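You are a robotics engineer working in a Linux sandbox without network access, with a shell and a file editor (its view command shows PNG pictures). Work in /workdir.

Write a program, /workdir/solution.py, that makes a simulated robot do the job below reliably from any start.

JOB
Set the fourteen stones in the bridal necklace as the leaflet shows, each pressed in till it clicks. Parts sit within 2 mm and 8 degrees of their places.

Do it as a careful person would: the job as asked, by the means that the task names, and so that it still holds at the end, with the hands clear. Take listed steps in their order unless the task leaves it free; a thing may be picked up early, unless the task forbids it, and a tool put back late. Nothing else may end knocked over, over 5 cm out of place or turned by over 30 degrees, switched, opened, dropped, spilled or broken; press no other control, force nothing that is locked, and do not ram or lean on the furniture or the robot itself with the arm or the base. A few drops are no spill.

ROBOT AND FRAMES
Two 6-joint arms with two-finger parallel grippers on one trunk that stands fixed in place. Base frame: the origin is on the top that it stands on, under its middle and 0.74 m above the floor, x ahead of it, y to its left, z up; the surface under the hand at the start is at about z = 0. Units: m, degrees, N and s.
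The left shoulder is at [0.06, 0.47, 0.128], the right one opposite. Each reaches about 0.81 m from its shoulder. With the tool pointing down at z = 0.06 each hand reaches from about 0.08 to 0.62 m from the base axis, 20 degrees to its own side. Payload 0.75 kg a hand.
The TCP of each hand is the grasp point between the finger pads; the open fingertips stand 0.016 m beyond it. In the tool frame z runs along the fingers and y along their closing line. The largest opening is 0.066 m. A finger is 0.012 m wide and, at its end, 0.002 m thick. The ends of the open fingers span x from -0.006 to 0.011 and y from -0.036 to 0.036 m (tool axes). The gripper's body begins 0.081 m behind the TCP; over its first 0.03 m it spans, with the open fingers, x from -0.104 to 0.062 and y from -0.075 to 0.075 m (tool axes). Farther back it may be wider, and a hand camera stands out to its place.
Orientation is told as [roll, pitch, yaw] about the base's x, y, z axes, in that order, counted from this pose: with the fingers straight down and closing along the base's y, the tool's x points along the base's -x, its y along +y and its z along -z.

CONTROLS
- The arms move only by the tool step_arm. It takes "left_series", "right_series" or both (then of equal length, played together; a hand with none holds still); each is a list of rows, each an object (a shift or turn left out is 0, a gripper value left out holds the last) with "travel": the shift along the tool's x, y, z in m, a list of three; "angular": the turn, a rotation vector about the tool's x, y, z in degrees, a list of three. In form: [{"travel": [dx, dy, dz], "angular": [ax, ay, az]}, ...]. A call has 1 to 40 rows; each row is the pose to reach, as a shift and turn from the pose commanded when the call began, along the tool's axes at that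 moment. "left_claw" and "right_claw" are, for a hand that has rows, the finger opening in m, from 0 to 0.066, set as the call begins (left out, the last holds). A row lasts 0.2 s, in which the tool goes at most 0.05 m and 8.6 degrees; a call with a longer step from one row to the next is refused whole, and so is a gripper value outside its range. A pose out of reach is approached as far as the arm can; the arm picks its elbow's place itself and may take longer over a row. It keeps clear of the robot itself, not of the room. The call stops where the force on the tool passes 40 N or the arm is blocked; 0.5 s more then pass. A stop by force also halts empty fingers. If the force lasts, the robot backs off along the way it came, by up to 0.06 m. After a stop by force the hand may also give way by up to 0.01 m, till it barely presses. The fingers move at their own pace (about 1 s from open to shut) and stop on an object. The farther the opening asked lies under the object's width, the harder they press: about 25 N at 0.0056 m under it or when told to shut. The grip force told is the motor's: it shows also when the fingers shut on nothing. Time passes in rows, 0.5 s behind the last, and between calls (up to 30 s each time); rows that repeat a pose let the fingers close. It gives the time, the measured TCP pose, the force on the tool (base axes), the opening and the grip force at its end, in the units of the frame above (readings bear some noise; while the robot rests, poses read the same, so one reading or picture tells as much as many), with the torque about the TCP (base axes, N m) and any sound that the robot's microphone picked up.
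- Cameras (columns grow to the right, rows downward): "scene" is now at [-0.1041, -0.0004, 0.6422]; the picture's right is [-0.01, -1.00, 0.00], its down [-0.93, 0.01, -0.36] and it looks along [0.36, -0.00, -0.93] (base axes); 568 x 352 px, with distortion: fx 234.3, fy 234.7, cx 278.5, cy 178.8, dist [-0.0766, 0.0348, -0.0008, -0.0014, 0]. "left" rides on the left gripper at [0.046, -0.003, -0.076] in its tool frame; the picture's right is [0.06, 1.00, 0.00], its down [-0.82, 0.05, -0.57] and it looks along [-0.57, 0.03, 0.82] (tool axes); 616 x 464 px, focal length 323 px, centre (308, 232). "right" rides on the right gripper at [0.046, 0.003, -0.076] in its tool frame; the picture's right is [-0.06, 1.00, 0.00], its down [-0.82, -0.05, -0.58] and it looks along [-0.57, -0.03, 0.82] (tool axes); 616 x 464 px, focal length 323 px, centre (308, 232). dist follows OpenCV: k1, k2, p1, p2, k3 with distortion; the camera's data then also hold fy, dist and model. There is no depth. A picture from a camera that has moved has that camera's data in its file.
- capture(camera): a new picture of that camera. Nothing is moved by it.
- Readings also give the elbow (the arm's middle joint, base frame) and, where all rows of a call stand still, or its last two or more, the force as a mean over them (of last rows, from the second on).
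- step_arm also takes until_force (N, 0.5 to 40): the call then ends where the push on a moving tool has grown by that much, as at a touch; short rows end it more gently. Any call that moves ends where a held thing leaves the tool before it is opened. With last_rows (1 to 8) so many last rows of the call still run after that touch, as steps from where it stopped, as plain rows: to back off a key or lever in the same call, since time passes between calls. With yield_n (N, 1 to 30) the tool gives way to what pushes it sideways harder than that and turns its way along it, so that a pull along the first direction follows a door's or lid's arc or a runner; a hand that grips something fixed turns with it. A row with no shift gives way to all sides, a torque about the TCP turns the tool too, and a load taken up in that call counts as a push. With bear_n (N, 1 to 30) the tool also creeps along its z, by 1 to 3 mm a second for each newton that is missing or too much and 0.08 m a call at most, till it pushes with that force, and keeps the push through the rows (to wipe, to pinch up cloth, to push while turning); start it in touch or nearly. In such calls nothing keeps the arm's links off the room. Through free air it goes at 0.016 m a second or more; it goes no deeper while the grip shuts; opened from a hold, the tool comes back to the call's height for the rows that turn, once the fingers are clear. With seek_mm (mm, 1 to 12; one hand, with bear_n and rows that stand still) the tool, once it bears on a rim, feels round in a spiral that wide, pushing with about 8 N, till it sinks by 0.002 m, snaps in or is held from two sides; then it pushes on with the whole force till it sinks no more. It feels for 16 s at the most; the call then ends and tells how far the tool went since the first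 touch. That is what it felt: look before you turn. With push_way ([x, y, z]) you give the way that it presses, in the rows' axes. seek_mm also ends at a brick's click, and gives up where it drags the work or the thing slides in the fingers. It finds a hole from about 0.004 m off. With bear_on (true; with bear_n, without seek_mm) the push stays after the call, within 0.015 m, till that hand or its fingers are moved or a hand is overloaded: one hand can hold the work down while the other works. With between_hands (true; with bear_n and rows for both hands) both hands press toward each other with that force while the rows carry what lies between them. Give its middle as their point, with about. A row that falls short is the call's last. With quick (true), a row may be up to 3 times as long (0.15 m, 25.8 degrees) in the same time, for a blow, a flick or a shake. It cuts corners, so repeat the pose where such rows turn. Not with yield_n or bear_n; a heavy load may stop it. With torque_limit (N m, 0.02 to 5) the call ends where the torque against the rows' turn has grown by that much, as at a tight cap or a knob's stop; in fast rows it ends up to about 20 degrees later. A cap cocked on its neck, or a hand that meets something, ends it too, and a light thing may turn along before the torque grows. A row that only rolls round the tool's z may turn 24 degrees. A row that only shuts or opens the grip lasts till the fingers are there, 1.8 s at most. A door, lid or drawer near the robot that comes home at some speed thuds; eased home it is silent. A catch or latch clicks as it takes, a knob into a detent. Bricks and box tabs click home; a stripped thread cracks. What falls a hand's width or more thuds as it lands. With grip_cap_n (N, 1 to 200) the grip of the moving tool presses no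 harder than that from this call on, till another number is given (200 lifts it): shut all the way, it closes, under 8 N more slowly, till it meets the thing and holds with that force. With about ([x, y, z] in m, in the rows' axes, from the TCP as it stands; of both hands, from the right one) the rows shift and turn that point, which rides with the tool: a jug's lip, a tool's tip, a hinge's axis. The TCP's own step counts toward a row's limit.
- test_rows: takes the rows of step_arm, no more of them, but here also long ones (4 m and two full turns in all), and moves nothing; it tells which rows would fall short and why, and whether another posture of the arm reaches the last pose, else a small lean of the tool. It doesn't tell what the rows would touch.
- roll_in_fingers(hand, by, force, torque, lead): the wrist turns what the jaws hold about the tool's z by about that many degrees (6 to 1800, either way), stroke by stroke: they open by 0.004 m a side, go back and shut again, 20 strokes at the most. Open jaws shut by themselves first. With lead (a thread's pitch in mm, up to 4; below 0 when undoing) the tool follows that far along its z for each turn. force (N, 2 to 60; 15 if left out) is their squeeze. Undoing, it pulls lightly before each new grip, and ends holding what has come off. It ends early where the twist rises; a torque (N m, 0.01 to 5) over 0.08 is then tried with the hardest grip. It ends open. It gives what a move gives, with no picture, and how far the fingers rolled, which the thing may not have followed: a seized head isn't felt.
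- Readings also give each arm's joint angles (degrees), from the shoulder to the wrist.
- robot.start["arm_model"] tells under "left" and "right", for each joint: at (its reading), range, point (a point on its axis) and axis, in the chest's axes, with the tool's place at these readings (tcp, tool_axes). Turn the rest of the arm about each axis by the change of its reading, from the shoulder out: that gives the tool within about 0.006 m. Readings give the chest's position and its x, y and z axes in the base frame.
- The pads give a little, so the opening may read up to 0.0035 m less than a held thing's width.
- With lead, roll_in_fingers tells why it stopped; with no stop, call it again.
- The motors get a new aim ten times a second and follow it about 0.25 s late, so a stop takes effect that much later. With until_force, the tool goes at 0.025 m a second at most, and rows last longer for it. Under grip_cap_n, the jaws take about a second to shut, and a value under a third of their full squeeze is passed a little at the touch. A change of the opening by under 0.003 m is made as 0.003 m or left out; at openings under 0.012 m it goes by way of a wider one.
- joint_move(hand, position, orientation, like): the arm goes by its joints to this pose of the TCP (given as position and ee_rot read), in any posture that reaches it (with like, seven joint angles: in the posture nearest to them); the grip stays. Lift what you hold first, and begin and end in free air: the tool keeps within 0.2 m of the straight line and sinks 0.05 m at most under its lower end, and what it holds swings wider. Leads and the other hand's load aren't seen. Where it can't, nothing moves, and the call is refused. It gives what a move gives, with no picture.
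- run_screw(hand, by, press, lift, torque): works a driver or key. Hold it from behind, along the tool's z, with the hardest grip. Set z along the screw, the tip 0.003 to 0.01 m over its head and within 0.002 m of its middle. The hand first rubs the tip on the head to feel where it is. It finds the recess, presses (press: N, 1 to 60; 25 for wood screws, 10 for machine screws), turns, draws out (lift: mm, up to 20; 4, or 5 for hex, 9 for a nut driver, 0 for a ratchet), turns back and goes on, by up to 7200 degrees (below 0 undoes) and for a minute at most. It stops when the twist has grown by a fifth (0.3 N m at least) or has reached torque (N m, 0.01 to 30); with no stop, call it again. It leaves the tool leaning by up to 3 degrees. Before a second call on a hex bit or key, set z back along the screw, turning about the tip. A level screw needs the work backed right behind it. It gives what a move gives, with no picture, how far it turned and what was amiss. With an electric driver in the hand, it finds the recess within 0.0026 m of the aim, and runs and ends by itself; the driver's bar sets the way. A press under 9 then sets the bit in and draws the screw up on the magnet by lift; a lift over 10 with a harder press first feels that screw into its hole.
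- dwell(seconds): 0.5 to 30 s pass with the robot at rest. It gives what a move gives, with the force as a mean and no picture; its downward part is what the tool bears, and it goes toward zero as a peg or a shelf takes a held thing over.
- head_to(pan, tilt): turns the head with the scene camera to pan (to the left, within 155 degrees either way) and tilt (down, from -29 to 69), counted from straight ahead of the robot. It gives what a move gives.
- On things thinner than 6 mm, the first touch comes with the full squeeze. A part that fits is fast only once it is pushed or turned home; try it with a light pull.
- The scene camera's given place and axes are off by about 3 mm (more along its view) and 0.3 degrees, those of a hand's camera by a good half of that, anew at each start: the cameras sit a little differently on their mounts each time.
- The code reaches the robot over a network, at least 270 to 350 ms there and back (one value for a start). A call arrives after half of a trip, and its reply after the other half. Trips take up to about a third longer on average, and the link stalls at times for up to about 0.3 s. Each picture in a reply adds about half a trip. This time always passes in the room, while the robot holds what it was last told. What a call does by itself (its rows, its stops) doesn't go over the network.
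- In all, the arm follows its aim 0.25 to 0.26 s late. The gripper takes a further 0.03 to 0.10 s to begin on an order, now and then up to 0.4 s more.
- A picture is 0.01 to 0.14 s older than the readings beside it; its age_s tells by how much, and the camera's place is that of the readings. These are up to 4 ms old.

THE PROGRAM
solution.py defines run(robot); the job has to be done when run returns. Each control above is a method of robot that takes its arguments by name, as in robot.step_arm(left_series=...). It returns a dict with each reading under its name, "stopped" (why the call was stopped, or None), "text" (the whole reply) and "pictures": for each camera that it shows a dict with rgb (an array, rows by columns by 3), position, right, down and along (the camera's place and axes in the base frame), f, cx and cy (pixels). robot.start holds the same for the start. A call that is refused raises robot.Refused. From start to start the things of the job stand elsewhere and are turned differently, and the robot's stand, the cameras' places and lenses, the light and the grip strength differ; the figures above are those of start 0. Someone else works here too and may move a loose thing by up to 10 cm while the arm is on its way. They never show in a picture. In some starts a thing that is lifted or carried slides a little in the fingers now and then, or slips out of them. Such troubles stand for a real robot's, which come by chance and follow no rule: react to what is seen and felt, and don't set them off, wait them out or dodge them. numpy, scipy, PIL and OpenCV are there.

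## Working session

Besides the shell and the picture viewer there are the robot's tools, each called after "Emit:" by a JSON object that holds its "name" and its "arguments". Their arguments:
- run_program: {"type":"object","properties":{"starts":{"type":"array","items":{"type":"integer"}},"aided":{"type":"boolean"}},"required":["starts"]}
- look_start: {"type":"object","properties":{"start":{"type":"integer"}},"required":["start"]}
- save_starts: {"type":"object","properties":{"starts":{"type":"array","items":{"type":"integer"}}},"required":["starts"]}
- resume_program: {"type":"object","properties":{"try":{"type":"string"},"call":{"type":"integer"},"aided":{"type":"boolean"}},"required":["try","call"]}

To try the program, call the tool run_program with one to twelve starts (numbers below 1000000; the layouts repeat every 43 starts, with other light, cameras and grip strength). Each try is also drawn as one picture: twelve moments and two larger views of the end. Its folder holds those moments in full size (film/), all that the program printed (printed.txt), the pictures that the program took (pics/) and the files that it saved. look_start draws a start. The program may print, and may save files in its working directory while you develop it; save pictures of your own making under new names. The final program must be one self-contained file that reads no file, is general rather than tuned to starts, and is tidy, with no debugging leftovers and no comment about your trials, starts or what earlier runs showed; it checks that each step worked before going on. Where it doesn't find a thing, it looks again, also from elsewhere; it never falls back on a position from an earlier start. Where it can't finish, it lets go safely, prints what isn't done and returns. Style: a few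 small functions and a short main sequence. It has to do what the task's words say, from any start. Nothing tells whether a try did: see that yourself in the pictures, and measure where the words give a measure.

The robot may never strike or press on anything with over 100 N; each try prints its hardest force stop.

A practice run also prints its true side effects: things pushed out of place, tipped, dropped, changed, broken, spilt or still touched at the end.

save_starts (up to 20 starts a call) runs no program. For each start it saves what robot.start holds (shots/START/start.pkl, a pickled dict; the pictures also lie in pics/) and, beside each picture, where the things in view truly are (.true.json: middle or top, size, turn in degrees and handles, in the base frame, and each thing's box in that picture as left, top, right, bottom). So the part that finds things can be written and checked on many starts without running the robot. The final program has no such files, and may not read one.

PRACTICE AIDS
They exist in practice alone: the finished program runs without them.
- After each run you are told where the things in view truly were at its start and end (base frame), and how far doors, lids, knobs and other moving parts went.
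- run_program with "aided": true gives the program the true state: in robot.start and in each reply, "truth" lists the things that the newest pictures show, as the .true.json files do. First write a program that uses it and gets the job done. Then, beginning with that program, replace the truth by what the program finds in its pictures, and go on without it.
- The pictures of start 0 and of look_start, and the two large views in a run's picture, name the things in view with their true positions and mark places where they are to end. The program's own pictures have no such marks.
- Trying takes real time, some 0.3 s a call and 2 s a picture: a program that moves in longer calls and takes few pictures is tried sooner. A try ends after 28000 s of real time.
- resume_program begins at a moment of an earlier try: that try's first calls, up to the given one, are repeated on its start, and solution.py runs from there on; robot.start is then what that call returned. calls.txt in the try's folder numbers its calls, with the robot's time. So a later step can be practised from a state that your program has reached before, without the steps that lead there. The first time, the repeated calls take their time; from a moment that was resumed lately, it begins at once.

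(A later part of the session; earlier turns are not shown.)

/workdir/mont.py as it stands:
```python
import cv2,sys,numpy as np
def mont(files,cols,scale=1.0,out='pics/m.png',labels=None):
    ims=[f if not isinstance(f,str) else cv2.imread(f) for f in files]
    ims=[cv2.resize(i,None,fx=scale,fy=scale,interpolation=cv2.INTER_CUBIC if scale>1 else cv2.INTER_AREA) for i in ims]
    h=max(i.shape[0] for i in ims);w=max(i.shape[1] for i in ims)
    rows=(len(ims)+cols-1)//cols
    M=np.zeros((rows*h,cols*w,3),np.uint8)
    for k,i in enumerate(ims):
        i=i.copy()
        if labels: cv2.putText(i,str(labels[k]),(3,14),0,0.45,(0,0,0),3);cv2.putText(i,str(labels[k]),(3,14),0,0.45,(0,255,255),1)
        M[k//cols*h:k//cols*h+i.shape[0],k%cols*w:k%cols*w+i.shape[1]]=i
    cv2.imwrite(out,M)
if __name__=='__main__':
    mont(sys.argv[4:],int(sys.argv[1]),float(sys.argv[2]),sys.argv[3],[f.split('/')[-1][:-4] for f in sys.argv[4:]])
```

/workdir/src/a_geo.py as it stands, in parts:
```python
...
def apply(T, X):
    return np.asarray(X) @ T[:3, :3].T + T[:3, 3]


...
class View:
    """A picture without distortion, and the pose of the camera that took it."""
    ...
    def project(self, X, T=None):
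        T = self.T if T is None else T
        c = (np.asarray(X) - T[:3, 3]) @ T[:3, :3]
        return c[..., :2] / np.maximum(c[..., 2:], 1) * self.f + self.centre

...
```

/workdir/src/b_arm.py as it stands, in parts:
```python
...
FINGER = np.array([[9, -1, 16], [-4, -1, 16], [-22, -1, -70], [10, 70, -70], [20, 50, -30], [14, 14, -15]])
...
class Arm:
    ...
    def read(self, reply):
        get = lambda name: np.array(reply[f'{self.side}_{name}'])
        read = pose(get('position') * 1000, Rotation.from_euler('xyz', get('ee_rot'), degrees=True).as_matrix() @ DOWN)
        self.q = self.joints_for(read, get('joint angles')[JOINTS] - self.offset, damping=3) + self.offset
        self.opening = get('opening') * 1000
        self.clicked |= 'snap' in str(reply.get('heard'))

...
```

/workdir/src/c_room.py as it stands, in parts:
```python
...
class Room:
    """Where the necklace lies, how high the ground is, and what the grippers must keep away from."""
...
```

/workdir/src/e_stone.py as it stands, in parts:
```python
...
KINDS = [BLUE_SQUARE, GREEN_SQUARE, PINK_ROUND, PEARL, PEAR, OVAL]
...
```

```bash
        """A view with the target at a point ahead of the tool, from near this yaw and lean; None if there is no way."""
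        options = box(range(-180, 180, 15), [lean, 0, 15, -15, 30, -30], [0])
        for turn, leaning, _ in sorted(options, key=lambda o: abs(o[0]) + 2 * abs(o[1] - lean)):
            if self.travel(tool_pose(target, yaw + turn, leaning) @ pose(-np.array(ahead)), 66):
                return self.look()

    def park(self):
        """Goes out of the other arm's way; tells whether it got there."""
        goal = tool_pose([290, 410 * self.sign, 200])
        return norm((self.tool() - goal)[:3, 3]) < 30 or self.travel(goal, 66)
E
python - <<'E'
s=open('/workdir/src/c_room.py').read()
i=s.index('class Room:')
s=s[:i].replace("MAP = box(np.arange(-60, 620, 2), np.arange(-520, 520, 2), [0]).reshape(340, 520, 3)","MAP = box(np.arange(0, 500, 2), np.arange(-300, 300, 2), [15])")+'''class Room:
    """Where the necklace lies, how high the ground is, and what the grippers must keep away from."""

    def __init__(self):
        self.leaflet, self.necklace, self.bases, self.side_wall = None, None, [], -np.inf

    def see(self, view):
        """Reads the scene camera's picture; tells whether necklace and leaflet were in it."""
        red, green, blue = np.moveaxis(cv2.GaussianBlur(view.rgb, (0, 0), .6) / table_colour(view) + .01, 2, 0)
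        white = (green > .7) & (red > green * 1.08) & (abs(blue / green - 1) < .08)
        gold = (red > green * 1.2) & (green > blue * 1.5) & (green > .3)
        from_above = sample(np.float32(gold), view.project(MAP).reshape(250, 300, 2)) > .5
        _, labels, sizes, _ = cv2.connectedComponentsWithStats(np.uint8(from_above))
        if len(sizes) < 2:
            return False
        x, y, _ = MAP[labels.ravel() == 1 + sizes[1:, 4].argmax()].mean(0)
        plate = np.c_[PLATE[1:-1], np.full(9, 15)]
        necklace, golden = fit_outline(view, gold - .4, plate, [x + 65, y, 0], [10, 10, 5])
        leaflet, whiter = fit_outline(view, white - (green > .5) * ~gold * .5, LEAFLET, [x + 200, y, 0], [40, 60, 8])
        if golden > 200 and whiter > 500:
            self.necklace, self.leaflet, self.side_wall = necklace, leaflet, necklace[1, 3] - 600
        return self.necklace is not None

    def level(self, X, margin=0):
        """The height of the pad or the necklace at these points, else 0, and whether the necklace is there."""
        x, y, _ = np.moveaxis(apply(inv(self.necklace), X), -1, 0)
        on_pad = (x > PAD[0, 0] - margin) & (x < PAD[2, 0] + margin) & (abs(y) < PAD[1, 1] + margin)
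        r = np.hypot(x, y)
        on_gold = (r > 45 - margin) & (r < np.where(x < 5 + margin, 127, 62) + margin) | (np.hypot(x + 138, y) < 22 + margin)
        return on_pad * 12. + on_gold * 3, on_gold

    def may_hold_stones(self, view, X):
        """Which pixels of a view, whose rays meet the table at X, show the part of it that stones can be on."""
        x, y, _ = np.moveaxis(X - self.necklace[:3, 3], -1, 0)
        eye = apply(inv(self.leaflet), view.T[:3, 3])
        rays, normal = apply(inv(self.leaflet), X) - eye, np.array([265, 0, -135])
        share = -((eye + [6, 0, 0]) @ normal) / (rays @ normal + 1e-6)
        hit = eye + rays * share[..., None]
        hidden = (share > 0) & (share < 1) & (abs(hit[..., 1]) < 215) & (hit[..., 2] < 280)
        return (X[..., 0] > -90) & (x < 228) & (y < 505) & (y > -580) & ~hidden

    def clearance(self, tool):
        """The least gap between the gripper and the robot, the table, the leaflet and what stands round the work."""
        X, tip = apply(tool, GRIPPER), apply(tool, PINCH)
        x, y, z = X.T
        gaps = [z - 12, np.hypot(x + .4 * np.maximum(z - 70, 0), y) - 50]
        for base in self.bases:
            gaps += [norm(X[:, :2] - base, axis=1) - np.interp(z, [125, 160, 190], [105, 85, 55]), [norm(tip[:2] - base) - 108]]
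        if self.necklace is not None:
            x, y, _ = (X - self.necklace[:3, 3]).T
            a, b, _ = apply(inv(self.leaflet), X).T
            gaps += [z - 12 - self.level(X)[0], y + 590, np.maximum(505 - y, z - 45), np.maximum(240 - x, z - 180),
                     np.max([.48 * z - a - 20, abs(b) - 225, z - 280], 0)]
        return np.concatenate(gaps).min()
'''
open('/workdir/src/c_room.py','w').write(s)

s=open('/workdir/src/d_neck.py').read()
i=s.index('def calibrate')
s=s[:i]+'''def fit_arm(arm, rough, mount, views):
    """Sets the joint offsets, the camera's seat and the necklace's pose that explain the views best."""
    necklace = lambda x: rough @ pose([*x[9:11], 0], rot([0, 0, x[11]]))

    def misses(x):
        seat, far = pose(x[6:9]) @ mount, pose([0, 0, 120])
        E = [inv(necklace(x) @ T @ far) @ arm.kinematics(q + x[:6])[0] @ seat @ far for q, T, _ in views]
        heights = [(tip_height(T @ inv(seat)) - PAD_TOP) / .1 for _, T, touching in views if touching]
        return np.r_[np.ravel([(e[:3, 3] / .4, turn_of(e) / .15) for e in E]), heights, x / np.repeat([2, 1.5, 3, 1], [6, 3, 2, 1])]

    x = least_squares(misses, np.zeros(12), loss='soft_l1').x
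    arm.offset, arm.mount, arm.necklace = x[:6], pose(x[6:9]) @ mount, necklace(x)
    arm.x = x #DEBUG


def calibrate(arm, rough):
    """Looks at the necklace from several sides, at last with the fingertips on its pad; tells whether it was seen."""
    views, mount, arm.necklace = [], arm.mount, rough

    def measure(touching):
        view = arm.look()
        seen, count = track_necklace(view, arm.necklace, [30, 25, 20, 15] * (not views) + [10, 8, 6, 4, 3, 2], [10, 4.])
        log('cal', arm, view=view, seen=seen, count=count) #DEBUG
        if count > 60:
            views.append((arm.q, inv(seen) @ view.T, touching))
            fit_arm(arm, rough, mount, views)

    arm.look()
    for ahead, z, yaw, lean in ((-70, 120, 0, 20), (-70, 70, 0, 0), (-70, 80, -70, 0), (-60, 80, -150, 0),
                                (-60, 80, 50, 0), (-70, 90, -70, -25), (-70, 170, 0, 10)):
        goal = rough @ tool_pose([ahead, 0, z], yaw * arm.sign, lean)
        goal[1, 3] = arm.sign * max(arm.sign * goal[1, 3], -10)
        if arm.travel(goal, 66):
            measure(False)
    x0 = arm.x #DEBUG
    goal = arm.necklace @ tool_pose([-130, 70 * arm.sign, PAD_TOP + 17], 130 * arm.sign)
    if len(views) >= 3 and arm.approach(goal, 30):
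        arm.land(raised(goal, 15))
        arm.touch(goal)
        measure(True)
    print('cal', arm.side, len(views), arm.x.round(1), 'mount z', (arm.x - x0)[8].round(1), 'tip', tip_height(arm.tool()).round(1)) #DEBUG
    return len(views) >= 3
'''
s=s.replace("PINS = [","PAD_TOP = 12\nPINS = [").replace("(PAD, 12, -1","(PAD, PAD_TOP, -1")
open('/workdir/src/d_neck.py','w').write(s)

s=open('/workdir/src/e_stone.py').read()
s=s.replace('''def tilt_of(T):
    return np.degrees(np.arccos(np.clip(T[2, 2], -1, 1)))


''','')
s=s.replace('''        self.body = np.r_[self.collet, self.crown]
''','''        self.body = np.r_[self.collet, self.crown]
        self.waist = np.array([edge[abs(edge[:, 1]) > edge[:, 1].max() - .3, 0].mean(), 0, -1.5])
''')
s=s.replace('''        self.chances = colour_chances(sample(view.rgb, uv) / view.white) * sample(view.seen, uv)[..., None]
''','''        seen = sample(view.seen | on_gold, uv)
        self.chances = colour_chances(sample(view.rgb, uv) / view.white) * seen[..., None]
''')
i=s.index('class Stone:')
s=s[:i]+'''class Stone:
    """A loose stone: the sort and pose that fit the blob at a spot of a view best."""

    def __init__(self, view, spot, room, rounds=12):
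        level, self.on_gold = room.level(spot)
        patch = Patch(view, spot, self.on_gold)
        table, dark = patch.at(spot * [1, 1, 0] + np.c_[15 * CIRCLE, [level] * 24])[:, :2].sum(0) + .01
        self.level = level or 6. * (dark > table)
        spot = view.on_level(view.project(spot), self.level + 7)
        fits = []
        for kind, turns in itertools.product(KINDS, (UPRIGHT, TILTED)):
            if kind.colour == WHITE or patch.chances[..., kind.colour].max() > .5 or turns is TILTED:
                shifts = patch.resting(kind, spot, turns, self.level)
                scores = patch.scorer(kind)(shifts, turns)
                fits += [(scores[k], kind, pose(shifts[k], turns[k])) for k in np.argsort(-scores)[:1 + (turns is TILTED)]]
        fits.sort(key=lambda fit: -fit[0])
        seeds = [fit for fit in fits if tilt_of(fit[2]) < 1][:2] + [fit for fit in fits if tilt_of(fit[2]) > 1][:3]
        fits = [(*patch.refine(kind, T, self.level, tilt_of(T) > 1, rounds), kind) for _, kind, T in seeds]
        self.T, score, self.kind = max(fits, key=lambda fit: fit[1] * (1.06 if tilt_of(fit[0]) < 1 else 1))
        self.judge(patch, score)

    def judge(self, patch, score):
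        """Notes how well the picture bears the pose out, and what lies round the stone."""
        inside = patch.outline(self.kind, self.T)
        around = patch.chances[patch.outline(self.kind, self.T, 3.5) & ~patch.outline(self.kind, self.T, 1.2)].mean(0)
        self.patch, self.crown_seen = patch, patch.chances[inside][:, self.kind.colour].sum() / patch.scale ** 2
        self.quality = score * patch.scale ** 2 / inside.sum() * (1 + self.on_gold / 2) - around[GOLD + self.on_gold:].sum()
        self.on_even_ground = not self.on_gold and around[:2].max() > .85 * around.sum()

    def follow(self, view, level):
        """Finds the stone again in a closer view, on ground of this height."""
        patch, self.level = Patch(view, self.place, self.on_gold), level
        self.T, score = patch.refine(self.kind, self.T, level, tilt_of(self.T) > 1)
        self.judge(patch, score)
        if self.quality < .05:
            raise Setback(f'the {self.kind.name} is not where it was')

    @property
    def place(self):
        return self.T[:3, 3]

    @property
    def sure(self):
        return self.quality > .42 and self.crown_seen > 35


def find_spots(view, room):
    """Where this view shows a blob of a stone's colour and size, wholly in sight."""
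    uv = np.mgrid[:view.rgb.shape[1], :view.rgb.shape[0]].T
    X, on_pad = view.on_level(uv, 9), view.on_level(uv, 13)
    area = (((X - view.T[:3, 3]) @ view.T[:3, 2]) / view.f) ** 2
    colours = colour_chances(view.rgb / view.white).argmax(2) * (room.may_hold_stones(view, X) & (view.seen > 0))
    near_pad, near_gold = room.level(on_pad, 8)
    colours[(colours == GOLD) & (near_gold | (near_pad > 0) & (room.level(on_pad, -8)[0] == 0))] = DARK
    clear = cv2.erode(view.seen, np.ones((5, 5)), borderValue=0)
    spots = []
    for colour in (RED, BLUE, GREEN, PINK, WHITE, GOLD):
        labels = cv2.connectedComponents(cv2.morphologyEx(np.uint8(colours == colour), cv2.MORPH_OPEN, np.ones((3, 3))))[1]
        areas = np.bincount(labels.ravel(), area.ravel())
        for k in np.flatnonzero((areas > 40) & (areas < 800)):
            blob = labels == k
            spot = X[blob].mean(0)
            if k and clear[blob].all() and all(norm(spot - other) > 14 for other in spots):
                spots.append(X[blob | (colours == GOLD) & (norm(X - spot, axis=2) < 13)].mean(0))
    return [view.on_level(view.project(spot), room.level(spot)[0] + 9) for spot in spots]
'''
open('/workdir/src/e_stone.py','w').write(s)
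E
cat > src/f_hand.py <<'E'


# ---------------------------------------------------------------- handling stones

ON_RIM, IN_SEAT, CLICKED = 24, 22, 20  # heights of a stone's middle
LEANS = (0, 15, -15, 30, -30, 38, -45)
RANDOM = np.random.default_rng(0)


def inspect(arm, stone, room):
    """The stone as seen from close by, from several sides if need be; None if it is not there."""
    yaw, sightings = yaw_of(arm.tool()), []
    for tried, (turn, lean) in enumerate(((0, 0), (180, -30), (90, -30), (-90, -30), (0, -30))):
        view = arm.look_at(stone.place, [2.5, 0, 75], yaw + turn, lean)
        spots = [spot for spot in find_spots(view, room) if norm(spot - stone.place) < 18] if view else []
        if spots:
            sightings.append(Stone(view, min(spots, key=lambda spot: norm(spot - stone.place)), room))
            log('inspect', arm, view=view, stone=sightings[-1]) #DEBUG
            if sightings[-1].sure and len(sightings) > stone.on_gold:
                return sightings[-1]
        elif tried and not sightings:
            break
    sightings = [seen for seen in sightings if seen.quality > .25]
    return max(sightings, key=lambda seen: seen.quality * (10 + seen.crown_seen)) if len(sightings) > 1 else None


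def grasp_at(stone, yaw, lean, gap):
    """The tool round the stone's collet, with the fingertips this far above the ground."""
    tool = tool_pose(apply(stone.T, stone.kind.waist), yaw, lean) @ pose(-PINCH)
    return raised(tool, stone.level + gap - tip_height(tool))


def finger_room(stone, yaw, width):
    """The share of the ground under the open fingers that is taken up by something else."""
    sides = np.outer([-1, 1], width / 2 + np.array([3, 6, 9, 12])).ravel()
    X = apply(pose([*stone.place[:2], stone.level], rot([0, 0, yaw])), box([-7, 0, 7], sides, [0]))
    patch = stone.patch
    behind = sample(np.float32(patch.outline(stone.kind, stone.T, 1)), (patch.view.project(X) - patch.corner)[None])[0]
    return (patch.at(X)[:, 1 + (stone.level > 0) + stone.on_gold:].sum(1) * (1 - behind)).mean()


def grasps(arm, stone, for_setting, whim):
    """Ways to take the stone, best first: yaw, lean, width, and whether it can go straight into a seat so."""
    level = tilt_of(stone.T) < 1 and (stone.on_even_ground or stone.level == PAD_TOP)
    side = stone.T[:3, 0] if abs(stone.T[2, 0]) < abs(stone.T[2, 1]) else stone.T[:3, 1]
    yaws = np.degrees(np.arctan2(side[1], side[0])) + np.arange(0, 360, 15)
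    widths = np.ptp(apply(stone.T, stone.kind.body)[:, :2] @ polar(1, 90 - yaws).T, axis=0)
    options = []
    for yaw, width in zip(yaws, widths):
        askew = (width - widths.min()) * (tilt_of(stone.T) < 45 or tilt_of(stone.T) > 160)
        cost = 40 * finger_room(stone, yaw, width) + askew + abs(wrapped(yaw - yaw_of(arm.tool()))) / 200
        for lean in LEANS:
            held = inv(tool_pose([0, 0, 0], yaw, lean)) @ stone.T
            tilt_left = min(tilt_of(tool_pose([0, 0, 0], 0, other) @ held) for other in LEANS)
            fit = for_setting and level and lean == 0 and askew < .15
            options.append((cost + .1 * abs(lean) + .2 * tilt_left - 3 * fit + whim * RANDOM.random(), yaw, lean, width, fit))
    return [option[1:] for option in sorted(options)]


def pick(arm, stone, for_setting, whim):
    """Takes the stone; tells whether it is held so that it can go into a seat."""
    for yaw, lean, width, fit in grasps(arm, stone, for_setting, whim):
        if arm.approach(grasp_at(stone, yaw, lean, 0), width + 17):
            break
    else:
        raise Setback(f'the {stone.kind.name} is out of reach')
    rise = (np.ptp(apply(stone.T, stone.kind.body)[:, 2]) + 8) / np.cos(np.radians(lean))
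    turn = yaw - yaw_of(stone.T)
    aim = lambda gap: grasp_at(stone, yaw_of(stone.T) + turn if fit and len(stone.kind.turns) < 5 else yaw, lean, gap)
    arm.land(backed(aim(0), rise))
    view = arm.look()
    stone.follow(view, stone.level)
    log('hover', arm, view=view, stone=stone, fit=fit, lean=lean) #DEBUG
    arm.touch(aim(0), rise)
    level0 = stone.level #DEBUG
    if tip_height(arm.tool()) > stone.level + 9:
        raise Setback('a finger came down on something')
    view = arm.look()
    stone.follow(view, tip_height(arm.tool()))
    log('tap', arm, view=view, stone=stone, dz=stone.level - level0) #DEBUG
    grasp = aim(4.5 if fit else 1.5)
    arm.land(grasp, rise=rise)
    tool = arm.tool()
    arm.grip(0)
    log('shut', arm, goal=grasp, before=tool, width=width) #DEBUG
    if arm.opening < 8:
        arm.grip(width + 17)
        raise Setback(f'the fingers missed the {stone.kind.name}')
    arm.stone, arm.held = stone, pose(apply(inv(tool), stone.place) * [1, 0, 1], (inv(grasp) @ stone.T)[:3, :3])
    print(f'  pick {arm.side} {stone.kind.name} at {stone.place.round()} tilt {tilt_of(stone.T):.0f} q {stone.quality:.2f} fit {int(fit)} lean {lean} dz {stone.level - level0:.1f} open {arm.opening - width:.1f} held {arm.held[:3, 3].round(1)}') if VERBOSE else 0 #DEBUG
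    return fit and abs(arm.opening + 1.2 - width) < 1.8


def set_down(arm, spots):
    """Stands the held stone on the first spot that suits, as upright as the wrist allows."""
    options = [(10 * rank + .2 * tilt_of(tool_pose(spot, yaw, lean) @ arm.held) + .1 * abs(lean)
                + abs(wrapped(yaw - yaw_of(arm.tool()))) / 200, rank, yaw, lean)
               for rank, spot in enumerate(spots) for yaw in range(0, 360, 15) for lean in LEANS]
    stone = arm.stone
    for _, rank, yaw, lean in sorted(options):
        goal = tool_pose(spots[rank], yaw, lean) @ pose(-arm.held[:3, 3])
        goal = raised(goal, PAD_TOP - min(tip_height(goal), apply(goal @ arm.held, stone.kind.body)[:, 2].min()))
        if arm.approach(goal):
            arm.land(raised(goal, 12))
            arm.land(goal, depth=3)
            stone.T, stone.on_gold = pose(spots[rank] + [0, 0, HALF_HEIGHT]), False
            log('down', arm, goal=goal) #DEBUG
            print(f'  down {arm.side} at {spots[rank].round()} lean {lean}') if VERBOSE else 0 #DEBUG
            arm.let_go()
            return
    raise Setback('there is no place to set the stone down')


def sight(arm, seat, guess):
    """Seat and stone in one picture: the necklace's pose, the stone's, and a function for its place at other heights."""
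    view = arm.look()
    necklace, count = track_necklace(view, arm.necklace, [8, 6, 4, 3, 2], [3, 1.])
    patch = Patch(view, guess[:3, 3], True)
    T, score = patch.refine(seat.kind, guess, guess[2, 3] - HALF_HEIGHT, False)
    log('sight', arm, view=view, seen=necklace, count=count, T_stone=T, score=score, guess=guess, seat=seat.place, kind=seat.kind.name, clicked=arm.clicked) #DEBUG
    if count < 30 or score < 15:
        raise Setback(f'the {seat.kind.name} or its seat is not to be seen')
    top, floor = apply(T, [0, 0, 4]), apply(necklace, seat.place)[2]
    at_height = lambda z: pose(view.on_level(view.project(top), floor + z + 4) - [0, 0, 4], T[:3, :3])
    return necklace, T[2, 3] - floor, at_height


def insert(arm, seat):
    """Tries the held stone on its seat till it sits, presses it in, lets go and checks it."""
    aim = lambda necklace, turn: necklace @ pose(seat.place + [0, 0, IN_SEAT], rot([0, 0, turn])) @ inv(arm.held)
    turns = sorted(seat.kind.turns, key=lambda turn: abs(wrapped(yaw_of(aim(arm.necklace, turn)) - yaw_of(arm.tool()))))
    turn = next((turn for turn in turns if arm.approach(aim(arm.necklace, turn))), None)
    if turn is None:
        raise Setback(f'the seat of the {seat.kind.name} is out of reach')
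    arm.land(raised(aim(arm.necklace, turn), 13))
    necklace, height, at_height = sight(arm, seat, arm.tool() @ arm.held)
    arm.clicked, presses = False, 0
    note = [] #DEBUG
    for attempt in range(12):
        seen = inv(arm.tool()) @ at_height(ON_RIM if attempt and height > IN_SEAT + 1 else height)
        arm.held = pose(seen[:3, 3], seen[:3, :3] if len(seat.kind.turns) < 5 else arm.held[:3, :3])
        arm.land(pose([*RANDOM.normal(0, .3 * presses, 2), 0]) @ aim(necklace, turn), depth=2.5, rise=14)
        necklace, height, at_height = sight(arm, seat, arm.tool() @ arm.held)
        miss = norm((apply(inv(necklace), at_height(IN_SEAT)[:3, 3]) - seat.place)[:2])
        note.append(f'{miss:.1f}/{height:.1f}') #DEBUG
        if miss < .8 or miss < 1.8 and height < IN_SEAT + 1:
            arm.press()
            note.append('P') #DEBUG
            presses += 1
        if arm.clicked or presses == 4:
            break
    print(f'  insert {arm.side} {seat.kind.name} {seat.place[:2].round()}', *note, arm.clicked) if VERBOSE or not arm.clicked else 0 #DEBUG
    if not arm.clicked:
        raise Setback(f'the {seat.kind.name} did not click')
    arm.let_go()
    arm.withdraw()
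    necklace, _, at_height = sight(arm, seat, necklace @ pose(seat.place + [0, 0, CLICKED]))
    seat.filled = norm(apply(inv(necklace), at_height(CLICKED)[:3, 3])[:2] - seat.place[:2]) < 2.5
E
cat > src/g_job.py <<'E'


# ---------------------------------------------------------------- the job

SPARE = np.array([[-138, 75, PAD_TOP], [-138, -75, PAD_TOP], [-112, 103, PAD_TOP], [-112, -103, PAD_TOP],
                  [0, 0, PAD_TOP], [40, 95, PAD_TOP], [40, -95, PAD_TOP]])  # bare places on the pad


class Seat:
    def __init__(self, kind, radius, angle):
        self.kind, self.place, self.filled = kind, np.r_[polar(radius, angle), 0], False


def leaflet_steps():
    seats = lambda kind, radius, *angles: [Seat(kind, radius, angle) for angle in angles]
    return [seats(BLUE_SQUARE, 73, -52, 52) + seats(GREEN_SQUARE, 73, 0),
            seats(PINK_ROUND, 107, -39, 39) + seats(PEARL, 73, -78, -26, 26, 78),
            seats(PEAR, 138.2, 0) + seats(OVAL, 107, -65, -13, 13, 65)]


class Job:
    """What is known of the stones, and the choice of what to do next."""

    def __init__(self, robot):
        self.robot, self.room, self.steps = robot, Room(), leaflet_steps()
        self.arms = [Arm(robot, side, self.room) for side in ('left', 'right')]
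        self.room.bases = [arm.base for arm in self.arms]
        self.arm, self.stones, self.unseen, self.lost = self.arms[0], [], [], []
        self.rounds = self.setbacks = 0

    def prepare(self):
        """Finds the necklace and calibrates both arms on it; tells whether that worked."""
        for arm in self.arms:
            arm.park()
        for pan, tilt in ((0, 58), (0, 66), (15, 52), (-15, 52)):
            self.robot.head_to(pan=pan, tilt=tilt)
            if self.room.see(View(self.robot.capture(camera='scene')['pictures']['scene'])):
                return all(calibrate(self.use(arm), self.room.necklace) for arm in self.arms)
        return False

    def use(self, arm):
        if arm is not self.arm and not self.arm.park():
            raise Setback('the other arm cannot make way')
        self.arm = arm
        return arm

    def nearest_arm(self, place):
        return min(self.arms, key=lambda arm: arm.distance(place))

    def search(self, target):
        """Looks at a place from high up and notes the stones round it."""
        arm = self.use(self.nearest_arm(target))
        view = arm.look_at(target, [-50, 0, 260], 110 * (self.rounds - 1))
        filled = [apply(arm.necklace, seat.place) for step in self.steps for seat in step if seat.filled]
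        for spot in find_spots(view, self.room) if view else []:
            known = [stone for stone in self.stones if norm(stone.place - spot) < 15]
            if not any(stone.sure for stone in known) and all(norm((place - spot)[:2]) > 15 for place in filled):
                best = max(known + [Stone(view, spot, self.room, rounds=5)], key=lambda stone: stone.quality)
                self.stones = [stone for stone in self.stones if stone not in known] + [best] * int(best.quality > .1)
        log('search', arm, view=view, stones=self.stones) #DEBUG

    def begin_round(self):
        """Forgets the stones, so that the whole table is searched, each time from another side."""
        self.stones, self.rounds = [], self.rounds + 1
        print('  round', self.rounds) if self.rounds > 1 else 0 #DEBUG
        self.unseen = [self.room.necklace[:3, 3] + [x, side * y, 0] for side in (self.arm.sign, -self.arm.sign)
                       for x, y in ((-100, 120), (-250, 100), (-220, 290), (-70, 370), (100, 330), (60, 160))]

    def handle(self, stone, seats):
        """Sets the stone if it can be; else it ends upright on the pad, where both arms reach it."""
        near = lambda arm, stone: [seat for seat in seats if seat.kind is stone.kind
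                                   and arm.distance(apply(arm.necklace, seat.place)) < REACH]
        arm = min(self.arms, key=lambda arm: arm.distance(stone.place)
                  - 500 * bool(arm.distance(stone.place) < REACH - 8 and near(arm, stone)))
        seen = inspect(self.use(arm), stone, self.room)
        self.stones.remove(stone)
        if seen is None:
            print('  gone', stone.kind.name, stone.place.round(), round(stone.quality, 2)) #DEBUG
            self.lost += [stone.place * [1, 1, 0]] * int(stone.sure)
            return
        self.stones.append(seen)
        if (seen.sure or tilt_of(seen.T) < 45) and all(seat.kind is not seen.kind for seat in seats):
            seen.quality, seen.crown_seen = 1, 100
            return
        if pick(arm, seen, bool(near(arm, seen)), 2 * self.setbacks):
            seat = max(near(arm, seen), key=lambda seat: seat.place[1] * arm.sign)
            insert(arm, seat)
            self.stones.remove(seen)
            self.setbacks = 0

    def put_aside(self):
        """Frees the hand: the stone goes on the pad, or is looked for if it has slipped out."""
        arm, stone = self.arm, self.arm.stone
        self.stones = [other for other in self.stones if other is not stone]
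        if arm.opening < 8:
            arm.stone = None
            self.lost.append(arm.tool()[:3, 3] * [1, 1, 0])
            print('  SLIP', stone.kind.name, arm.tool()[:3, 3].round()) #DEBUG
            return
        spots = [spot for spot in apply(arm.necklace, SPARE) if all(norm(other.place - spot) > 34 for other in self.stones)]
        set_down(arm, sorted(spots, key=lambda spot: max(arm.distance(spot) for arm in self.arms)))
        self.stones.insert(0, stone)

    def advance(self, seats):
        """Does the next thing that these empty seats need."""
        wanted = [stone for stone in self.stones if stone.sure and any(seat.kind is stone.kind for seat in seats)]
        doubtful = [stone for stone in self.stones if not stone.sure]
        if self.arm.stone:
            self.put_aside()
        elif self.lost:
            self.search(self.lost.pop())
        elif wanted:
            self.handle(min(wanted, key=lambda stone: stone.on_gold), seats)
        elif self.unseen:
            self.search(self.unseen.pop(0))
        elif doubtful:
            self.handle(max(doubtful, key=lambda stone: stone.quality - stone.on_gold), seats)
        else:
            self.begin_round()

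    def fill(self, step):
        """Works till the seats of one step are filled; tells whether they are."""
        for _ in range(90):
            seats = [seat for seat in step if not seat.filled]
            if not seats:
                return True
            try:
                self.advance(seats)
            except Setback as setback:
                self.setbacks += 1
                print(f'Trying again: {setback}.')
        return False

    def finish(self):
        """Frees the hand, takes the arms away and tells what is left to do."""
        for _ in range(3):
            try:
                if self.arm.stone:
                    self.put_aside()
                self.arm.park()
            except Setback:
                pass
        missing = [seat.kind.name for step in self.steps for seat in step if not seat.filled]
        print('Not set: ' + ', '.join(missing) if missing else 'All fourteen stones are set.')


def run(robot):
    robot = Spy(robot) #DEBUG
    job = Job(robot)
    try:
        if job.prepare():
            for step in job.steps:
                if not job.fill(step):
                    break
    finally:
        job.finish()
        dump(robot) #DEBUG
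E
cat > src/dbg.py <<'E'


import pickle, time, copy #DEBUG
np.set_printoptions(precision=2, suppress=True, linewidth=200) #DEBUG
LOG, VERBOSE = [], True #DEBUG
class Spy: #DEBUG
    def __init__(s, robot): s.robot, s.start, s.Refused, s.last, s.cap, s.n, s.pics = robot, robot.start, robot.Refused, robot.start, None, 0, 0 #DEBUG
    def __getattr__(s, name): #DEBUG
        def call(**kw): #DEBUG
            r = getattr(s.robot, name)(**kw); s.n += 1 #DEBUG
            if name == 'capture': s.cap = r; s.pics += 1 #DEBUG
            elif name != 'test_rows': s.last = r #DEBUG
            elif 'every row' not in r['text']: LOG.append(dict(tag='refused', n=s.n, text=r['text'])) #DEBUG
            if r.get('stopped') or r.get('heard') and 'snap' not in str(r['heard']) or name == 'step_arm' and 'out of reach' in r['text']: print('   call', s.n, name, r['text'].split('\n')[-1][:150], r.get('heard') or '') #DEBUG
            if r.get('heard'): LOG.append(dict(tag='heard', n=s.n, name=name, heard=r['heard'])) #DEBUG
            return r #DEBUG
        return call #DEBUG
def plain(s): return dict(kind=s.kind.name, T=s.T.copy(), level=s.level, quality=s.quality, crown_seen=s.crown_seen, even=s.on_even_ground, on_gold=s.on_gold) #DEBUG
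def log(tag, arm, view=None, **kw): #DEBUG
    if 'stone' in kw: kw['stone'] = plain(kw['stone']) #DEBUG
    if 'stones' in kw: kw['stones'] = [plain(s) for s in kw['stones']] #DEBUG
    d = dict(tag=tag, side=arm.side, q=arm.q.copy(), command=arm.command.copy(), lag=arm.lag.copy(), offset=arm.offset.copy(), mount=arm.mount.copy(), tool=arm.tool(), opening=arm.opening, force=arm.robot.last[arm.side + '_ft_force'], n=arm.robot.n, time=arm.robot.last['time'], necklace=arm.necklace, held=arm.held, room=(arm.room.necklace, arm.room.leaflet), cpu=time.process_time(), **kw) #DEBUG
    if view is not None: #DEBUG
        p = dict(next(iter(arm.robot.cap['pictures'].values()))); p['rgb'] = arm.robot.pics #DEBUG
        d.update(pic=p, T=view.T.copy(), white=view.white, truth=arm.robot.cap.get('truth')) #DEBUG
    LOG.append(d) #DEBUG
def dump(robot): #DEBUG
    print('calls', robot.n, 'pics', robot.pics, 'cpu', round(time.process_time())) #DEBUG
    pickle.dump((LOG, {k: v for k, v in robot.start.items() if k != 'pictures'}), open('log.pk', 'wb')) #DEBUG
E
cat > build.sh <<'E'
#!/bin/bash
cd /workdir/src
cat a_geo.py b_arm.py c_room.py d_neck.py e_stone.py f_hand.py dbg.py g_job.py > ../solution.py
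[ "$1" = quiet ] && sed -i 's/LOG, VERBOSE = \[\], True/LOG, VERBOSE = [], False/' ../solution.py
python -c "import ast;ast.parse(open('/workdir/solution.py').read())" && wc -l ../solution.py
E
chmod +x build.sh && ./build.sh && python -c "import solution"
```

```text
/dev/vda        252G  2.3G   79G   3% /
1076 ../solution.py
```

Emit:
{"name": "run_program", "arguments": {"starts": [3], "aided": true}}

```text
start 3: the program ran to its end; ended at 2149 s after 1413 calls; force stops 4, the hardest at 46 N; side effects: none; picture: runs/018_start3/film.png
truly, at the start (base frame, m): green square stone middle [0.173, -0.082, 0.006], turned 11.0 degrees; blue square stone middle [0.186, 0.354, 0.006], turned 178.0 degrees; blue square stone middle [0.332, 0.375, 0.006], turned -51.0 degrees; white pearl stone middle [0.161, -0.135, 0.006], turned -105.0 degrees; white pearl stone middle [0.255, -0.289, 0.012], turned 175.0 degrees; white pearl stone middle [0.457, 0.133, 0.006], turned 140.0 degrees; white pearl stone middle [0.284, 0.144, 0.012], turned 60.0 degrees; pink round stone middle [0.144, -0.051, 0.006], turned -93.0 degrees; pink round stone middle [0.171, -0.392, 0.006], turned 123.0 degrees; red oval stone middle [0.29, -0.306, 0.012], turned 76.0 degrees; red oval stone middle [0.464, 0.307, 0.006], turned -157.0 degrees; red oval stone middle [0.39, -0.22, 0.006], turned -164.0 degrees; red oval stone middle [0.087, 0.014, 0.006], turned -44.0 degrees; green pear stone middle [0.273, -0.38, 0.012], turned -67.0 degrees; bridal necklace middle [0.323, -0.03, 0.015], turned -90.0 degrees; bead mat middle [0.31, 0.216, 0.003], turned -88.0 degrees
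truly, at the end (base frame, m): green square stone middle [0.3, -0.031, 0.02], turned 1.0 degrees; blue square stone middle [0.328, 0.027, 0.022], turned -179.0 degrees; blue square stone middle [0.329, -0.088, 0.02], turned -91.0 degrees; white pearl stone middle [0.308, 0.001, 0.02], turned -116.0 degrees; white pearl stone middle [0.358, 0.041, 0.02], turned -178.0 degrees; white pearl stone middle [0.308, -0.063, 0.02], turned 124.0 degrees; white pearl stone middle [0.359, -0.102, 0.02], turned 69.0 degrees; pink round stone middle [0.291, -0.098, 0.02], turned -87.0 degrees; pink round stone middle [0.29, 0.036, 0.02], turned -144.0 degrees; red oval stone middle [0.328, 0.066, 0.02], turned 89.0 degrees; red oval stone middle [0.269, -0.055, 0.02], turned -90.0 degrees; red oval stone middle [0.329, -0.128, 0.02], turned -90.0 degrees; red oval stone middle [0.269, -0.007, 0.02], turned -91.0 degrees; green pear stone middle [0.235, -0.031, 0.02], turned -90.0 degrees; roller ball middle [0.24, 0.495, 0.018], turned 0.0 degrees; bead mat middle [0.254, -0.311, 0.003], turned -97.0 degrees
0.5 open -1.8 held [ 1.5  0.  15.7]
  insert left pearl [-15.  71.] 0.6/21.8 P True
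  gone pearl [329. 110.   9.] 0.1
  pick left pearl at [262.  70.  19.] tilt 0 q 0.78 fit 1 lean 0 dz 0.3 open -1.6 held [ 2.2  0.  14.7]
  insert left pearl [-66.  32.] 0.7/21.6 P True
  pick right red oval at [ 286. -309.   10.] tilt 0 q 0.83 fit 1 lean 0 dz -2.7 open -1.6 held [ 2.9  0.  16.1]
Trying again: the red oval or its seat is not to be seen.
  down right at [234.  42.  12.] lean 0
  pick left red oval at [239.  41.  19.] tilt 0 q 0.78 fit 1 lean 0 dz 0.7 open -1.6 held [ 3.4 -0.  16.2]
  insert left red oval [-45.  97.] 0.9/22.0 P True
  pick right red oval at [ 386. -224.    3.] tilt 0 q 0.78 fit 1 lean 0 dz -2.9 open -1.6 held [ 3.5 -0.  15.6]
  insert right red oval [-45. -97.] 0.8/19.6 P True
  pick right green pear at [ 268. -381.    9.] tilt 0 q 0.89 fit 0 lean 0 dz -3.0 open -0.5 held [-1.3  0.  12.6]
  down right at [234.  42.  12.] lean 0
  pick left green pear at [237.  43.  19.] tilt 0 q 0.77 fit 1 lean 0 dz 0.5 open -1.0 held [-1.4  0.  16.8]
Trying again: the green pear or its seat is not to be seen.
  down left at [238.  45.  12.] lean 0
  pick left green pear at [234.  47.  19.] tilt 0 q 0.85 fit 1 lean 0 dz 0.6 open -1.0 held [ 4.  -0.  15.1]
  insert left green pear [-138.    0.] 0.5/22.2 P True
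  pick left red oval at [90. 14.  7.] tilt 0 q 0.84 fit 0 lean 15 dz 0.7 open -1.6 held [ 3.  -0.  12.7]
  down left at [238.  45.  12.] lean 15
  pick left red oval at [238.  46.  19.] tilt 0 q 0.71 fit 1 lean 0 dz 0.3 open -1.6 held [ 1.  -0.  15.3]
Trying again: the red oval or its seat is not to be seen.
  down left at [238.  45.  12.] lean 0
  pick left red oval at [239.  48.  19.] tilt 0 q 0.79 fit 1 lean 0 dz 0.5 open -1.6 held [ 1.9  0.  17.3]
  insert left red oval [-104.   24.] 0.5/21.9 P True
  pick left red oval at [466. 308.   6.] tilt 0 q 0.67 fit 0 lean 0 dz -0.5 open -1.6 held [ 2.7 -0.  13.5]
  down left at [238.  45.  12.] lean 0
  pick right red oval at [234.  46.  18.] tilt 0 q 0.71 fit 1 lean 0 dz -0.2 open -1.6 held [ 0.9  0.  16. ]
  insert right red oval [-104.  -24.] 1.7/21.7 P 2.9/21.4 1.1/21.6 P 1.1/21.3 P 3.9/23.6 0.7/21.5 P False
Trying again: the red oval did not click.
  down right at [234.  42.  12.] lean 0
  pick right red oval at [236.  37.  18.] tilt 0 q 0.80 fit 1 lean 0 dz -0.4 open -1.6 held [ 2.7  0.  15.1]
  insert right red oval [-104.  -24.] 0.6/19.0 P True
All fourteen stones are set.
calls 1413 pics 259 cpu 49
```

```bash
cd /workdir && head -n 42 runs/018_start3/printed.txt | cut -c1-200; ls runs/018_start3/pics | wc -l
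```

```text
cal left 6 [-1.  -0.2  0.2  2.2 -0.4  1.2  0.2 -2.9 -0.3  0.5 -0.8 -0.2] mount z 0.0 tip 12.4
cal right 7 [-0.4  0.1  0.4 -0.7  1.3 -1.2  1.5 -1.2 -0.1 -3.3 -3.7 -0.4] mount z 0.0 tip 11.0
  pick right green square at [172. -82.   6.] tilt 0 q 0.83 fit 1 lean 0 dz -0.2 open -0.8 held [ 2.8  0.  15.6]
  insert right green square [-73.   0.] 0.9/22.3 P 0.5/22.5 P 0.4/22.4 P 1.2/22.6 P False
Trying again: the green square did not click.
  down right at [234.  42.  12.] lean 0
  gone green square [234.  42.  18.] 0.83
  pick left green square at [260.  73.  19.] tilt 0 q 0.68 fit 1 lean 0 dz 0.3 open -0.8 held [ 3.6  0.  13.3]
  insert left green square [-73.   0.] 0.2/22.2 P True
   call 206 step_arm stopped in row 10 (left hand): the force on the tool passed its limit at 44 N (the readings are from after the stop); the commanded pose is now the me 
Trying again: the left arm was stopped.
   call 216 step_arm stopped in row 9 (left hand): the force on the tool passed its limit at 46 N (the readings are from after the stop); the commanded pose is now the mea 
Trying again: the left arm was stopped.
   call 226 step_arm stopped in row 9 (left hand): the force on the tool passed its limit at 41 N (the readings are from after the stop); the commanded pose is now the mea 
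Trying again: the left arm was stopped.
  pick left blue square at [187. 353.   5.] tilt 0 q 0.58 fit 1 lean 0 dz -0.9 open -0.8 held [ 1.7  0.  15.8]
  insert left blue square [-45.  58.] 0.2/22.0 P True
   call 252 step_arm stops so far: 3, the hardest at 46 N pop
  pick left blue square at [333. 375.   5.] tilt 0 q 0.75 fit 0 lean 0 dz -0.9 open -0.8 held [ 3.2 -0.  12.4]
  down left at [238.  45.  12.] lean 0
  pick right blue square at [234.  44.  18.] tilt 0 q 0.62 fit 1 lean 0 dz -0.1 open -0.8 held [ 2.6  0.  14.8]
  insert right blue square [-45. -58.] 0.2/19.4 P True
   call 326 step_arm stopped in row 9 (right hand): the force on the tool passed its limit at 42 N (the readings are from after the stop); the commanded pose is now the me 
Trying again: the right arm was stopped.
  pick right pearl at [ 251. -290.   10.] tilt 0 q 0.72 fit 1 lean 0 dz -2.4 open -1.6 held [ 1.1  0.  16.2]
Trying again: the pearl or its seat is not to be seen.
  down right at [234.  42.  12.] lean 0
  pick left pearl at [236.  36.  19.] tilt 0 q 0.71 fit 1 lean 0 dz 0.5 open -1.6 held [ 3.5 -0.  13.6]
  insert left pearl [-15.  71.] 0.3/21.5 P 0.3/21.6 P 0.1/21.6 P 0.4/21.5 P False
Trying again: the pearl did not click.
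  down left at [238.  45.  12.] lean 0
  pick left pearl at [238.  45.  19.] tilt 0 q 0.66 fit 1 lean 0 dz 0.5 open -1.6 held [ 2.4 -0.  15. ]
Trying again: the pearl or its seat is not to be seen.
  down left at [238.  45.  12.] lean 0
  pick left pearl at [236.  44.  19.] tilt 0 q 0.33 fit 1 lean 0 dz 0.4 open -1.8 held [ 1.5  0.  15.7]
Trying again: the pearl or its seat is not to be seen.
  down left at [238.  45.  12.] lean 0
  pick right pink round at [142. -49.   7.] tilt 0 q 0.63 fit 1 lean 0 dz 0.3 open -1.6 held [ 3.8 -0.  15. ]
  insert right pink round [-83. -67.] 0.4/20.0 P True
  pick right pearl at [ 159. -134.    6.] tilt 0 q 0.07 fit 1 lean 0 dz -0.6 open -1.6 held [ 3.4 -0.  16.1]
Trying again: the pearl or its seat is not to be seen.
  down right at [260.  70.  12.] lean 0
524
```

View /workdir/runs/018_start3/film.png

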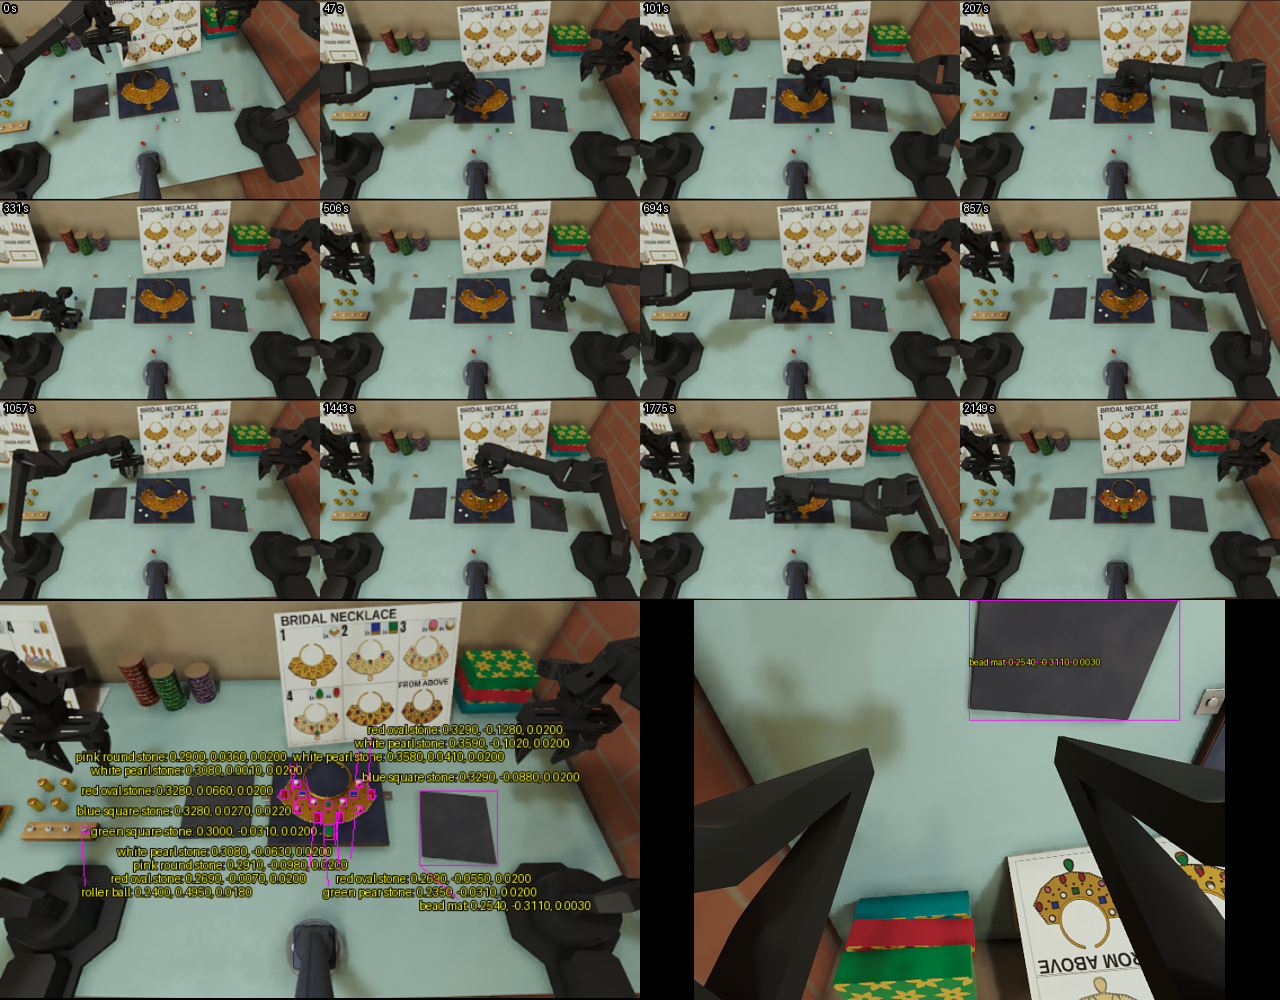

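```bash
cd /workdir && cat > dev.py <<'E'
import pickle,numpy as np,cv2,time,glob,sys,os
for f in ('a_geo','b_arm','c_room','d_neck','e_stone','f_hand'):
    exec(compile(open(f'/workdir/src/{f}.py').read(),f,'exec'))
def log(*a,**k): pass
from mont import mont
np.set_printoptions(precision=2,suppress=True,linewidth=200)
KIND={k.name:k for k in KINDS}
NAME={'blue square stone':'blue square','green square stone':'green square','pink round stone':'pink round','white pearl stone':'pearl','green pear stone':'green pear','red oval stone':'red oval'}
def load(name):
    f=glob.glob(f'/workdir/runs/{name}/log.pk')[0];L,S=pickle.load(open(f,'rb'))
    files=sorted([p for p in glob.glob(os.path.dirname(f)+'/pics/*.png') if not os.path.basename(p).startswith('000_')],key=lambda p:int(os.path.basename(p).split('_')[0]))
    for d in L:
        d['run']=name
        if 'pic' in d and isinstance(d['pic']['rgb'],int): d['file']=files[d['pic']['rgb']-1]
    return L,S
def runs(pat): return sorted(os.path.basename(os.path.dirname(f)) for p in pat.split(',') for f in glob.glob(f'/workdir/runs/{p}*/log.pk'))
def logs(pat,*tags): return [d for r in runs(pat) for d in load(r)[0] if not tags or d['tag'] in tags]
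def view_of(d):
    p=dict(d['pic']);p['rgb']=cv2.imread(d['file'])[...,::-1] if 'file' in d else cv2.imdecode(p['rgb'],1);v=View(p,d['T']);v.white=d.get('white')
    if 'dist' not in p:
        for side in (-1, 1):
            outline = v.project((FINGER + [0, d['opening'] / 2, 0]) * [1, side, 1], d['mount'])
            cv2.fillConvexPoly(v.seen, cv2.convexHull(np.int32(outline)), 0)
    return v
def room_of(d):
    R=Room();R.necklace,R.leaflet=d['room'];return R
def bgr(v): return np.uint8(np.clip(v.rgb,0,255))[...,::-1].copy()
def dots(im,uv,c=(0,0,255)):
    for u in np.reshape(uv,(-1,2)): cv2.circle(im,(int(round(u[0])),int(round(u[1]))),1,c,-1)
RUNS=['017_start0','017_start21','017_start37','017_start2','017_start32','017_start74','016_start14','016_start31']
def crop(v,X,half=22,size=140,im=None):
    u=v.project(X);r=half*v.f/((X-v.T[:3,3])@v.T[:3,2]);s=size/2/r
    M=np.array([[s,0,size/2-s*u[0]],[0,s,size/2-s*u[1]]])
    return cv2.warpAffine(bgr(v) if im is None else im,M,(size,size),flags=cv2.INTER_CUBIC),M
def drawn(v,kind,T,half=20,size=130,parts=(0,1)):
    im,M=crop(v,T[:3,3],half,size)
    for k in parts:
        X,c=((kind.collet,(255,255,0)),(kind.crown,(255,255,255)))[k]
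        cv2.polylines(im,[cv2.convexHull(np.int32((v.project(apply(T,X))@M[:,:2].T+M[:,2])*16))],True,c,1,cv2.LINE_AA,4)
    return im
def true_near(d,p,name=None):
    th=[t for t in d.get('truth') or [] if 'stone' in t['name'] and (name is None or NAME[t['name']]==name)]
    if not th: return None
    return min(th,key=lambda t:norm(np.array(t['centre'])*1000-p))
E
cat > s1.py <<'E'
from dev import *
L=logs(sys.argv[1]);ims=[];lab=[]
for d in L:
    if d['tag']=='cal': print(d['side'],d['count'],end='; ')
    if d['tag']=='heard' and 'snap' not in str(d['heard']): print(d)
for d in L:
    if d['tag']=='sight':
        v=view_of(d);t=true_near(d,d['T_stone'][:3,3],d['kind'])
        ims.append(drawn(v,KIND[d['kind']],d['T_stone'],20,110,[1]));lab.append(f"{d['n']} {d['count']} {d['score']:.0f}")
mont(ims[:104],13,1,labels=lab)
E
python s1.py 018; sed -n '200,207p;322,327p' runs/018_start3/calls.txt
```

```text
left 270; left 192; left 241; left 178; left 196; left 176; left 37; right 249; right 188; right 213; right 161; right 205; right 157; right 313; right 46; {'tag': 'heard', 'n': 252, 'name': 'step_arm', 'heard': 'pop', 'run': '018_start3'}
200 321.7 s capture
201 322.6 s test_rows
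202 323.8 s step_arm
203 324.2 s test_rows
204 326.9 s step_arm
205 327.3 s capture
206 330.8 s step_arm
207 332.0 s step_arm
322 495.8 s step_arm
323 496.2 s test_rows
324 499.0 s step_arm
325 499.4 s capture
326 502.9 s step_arm
327 504.2 s step_arm
```

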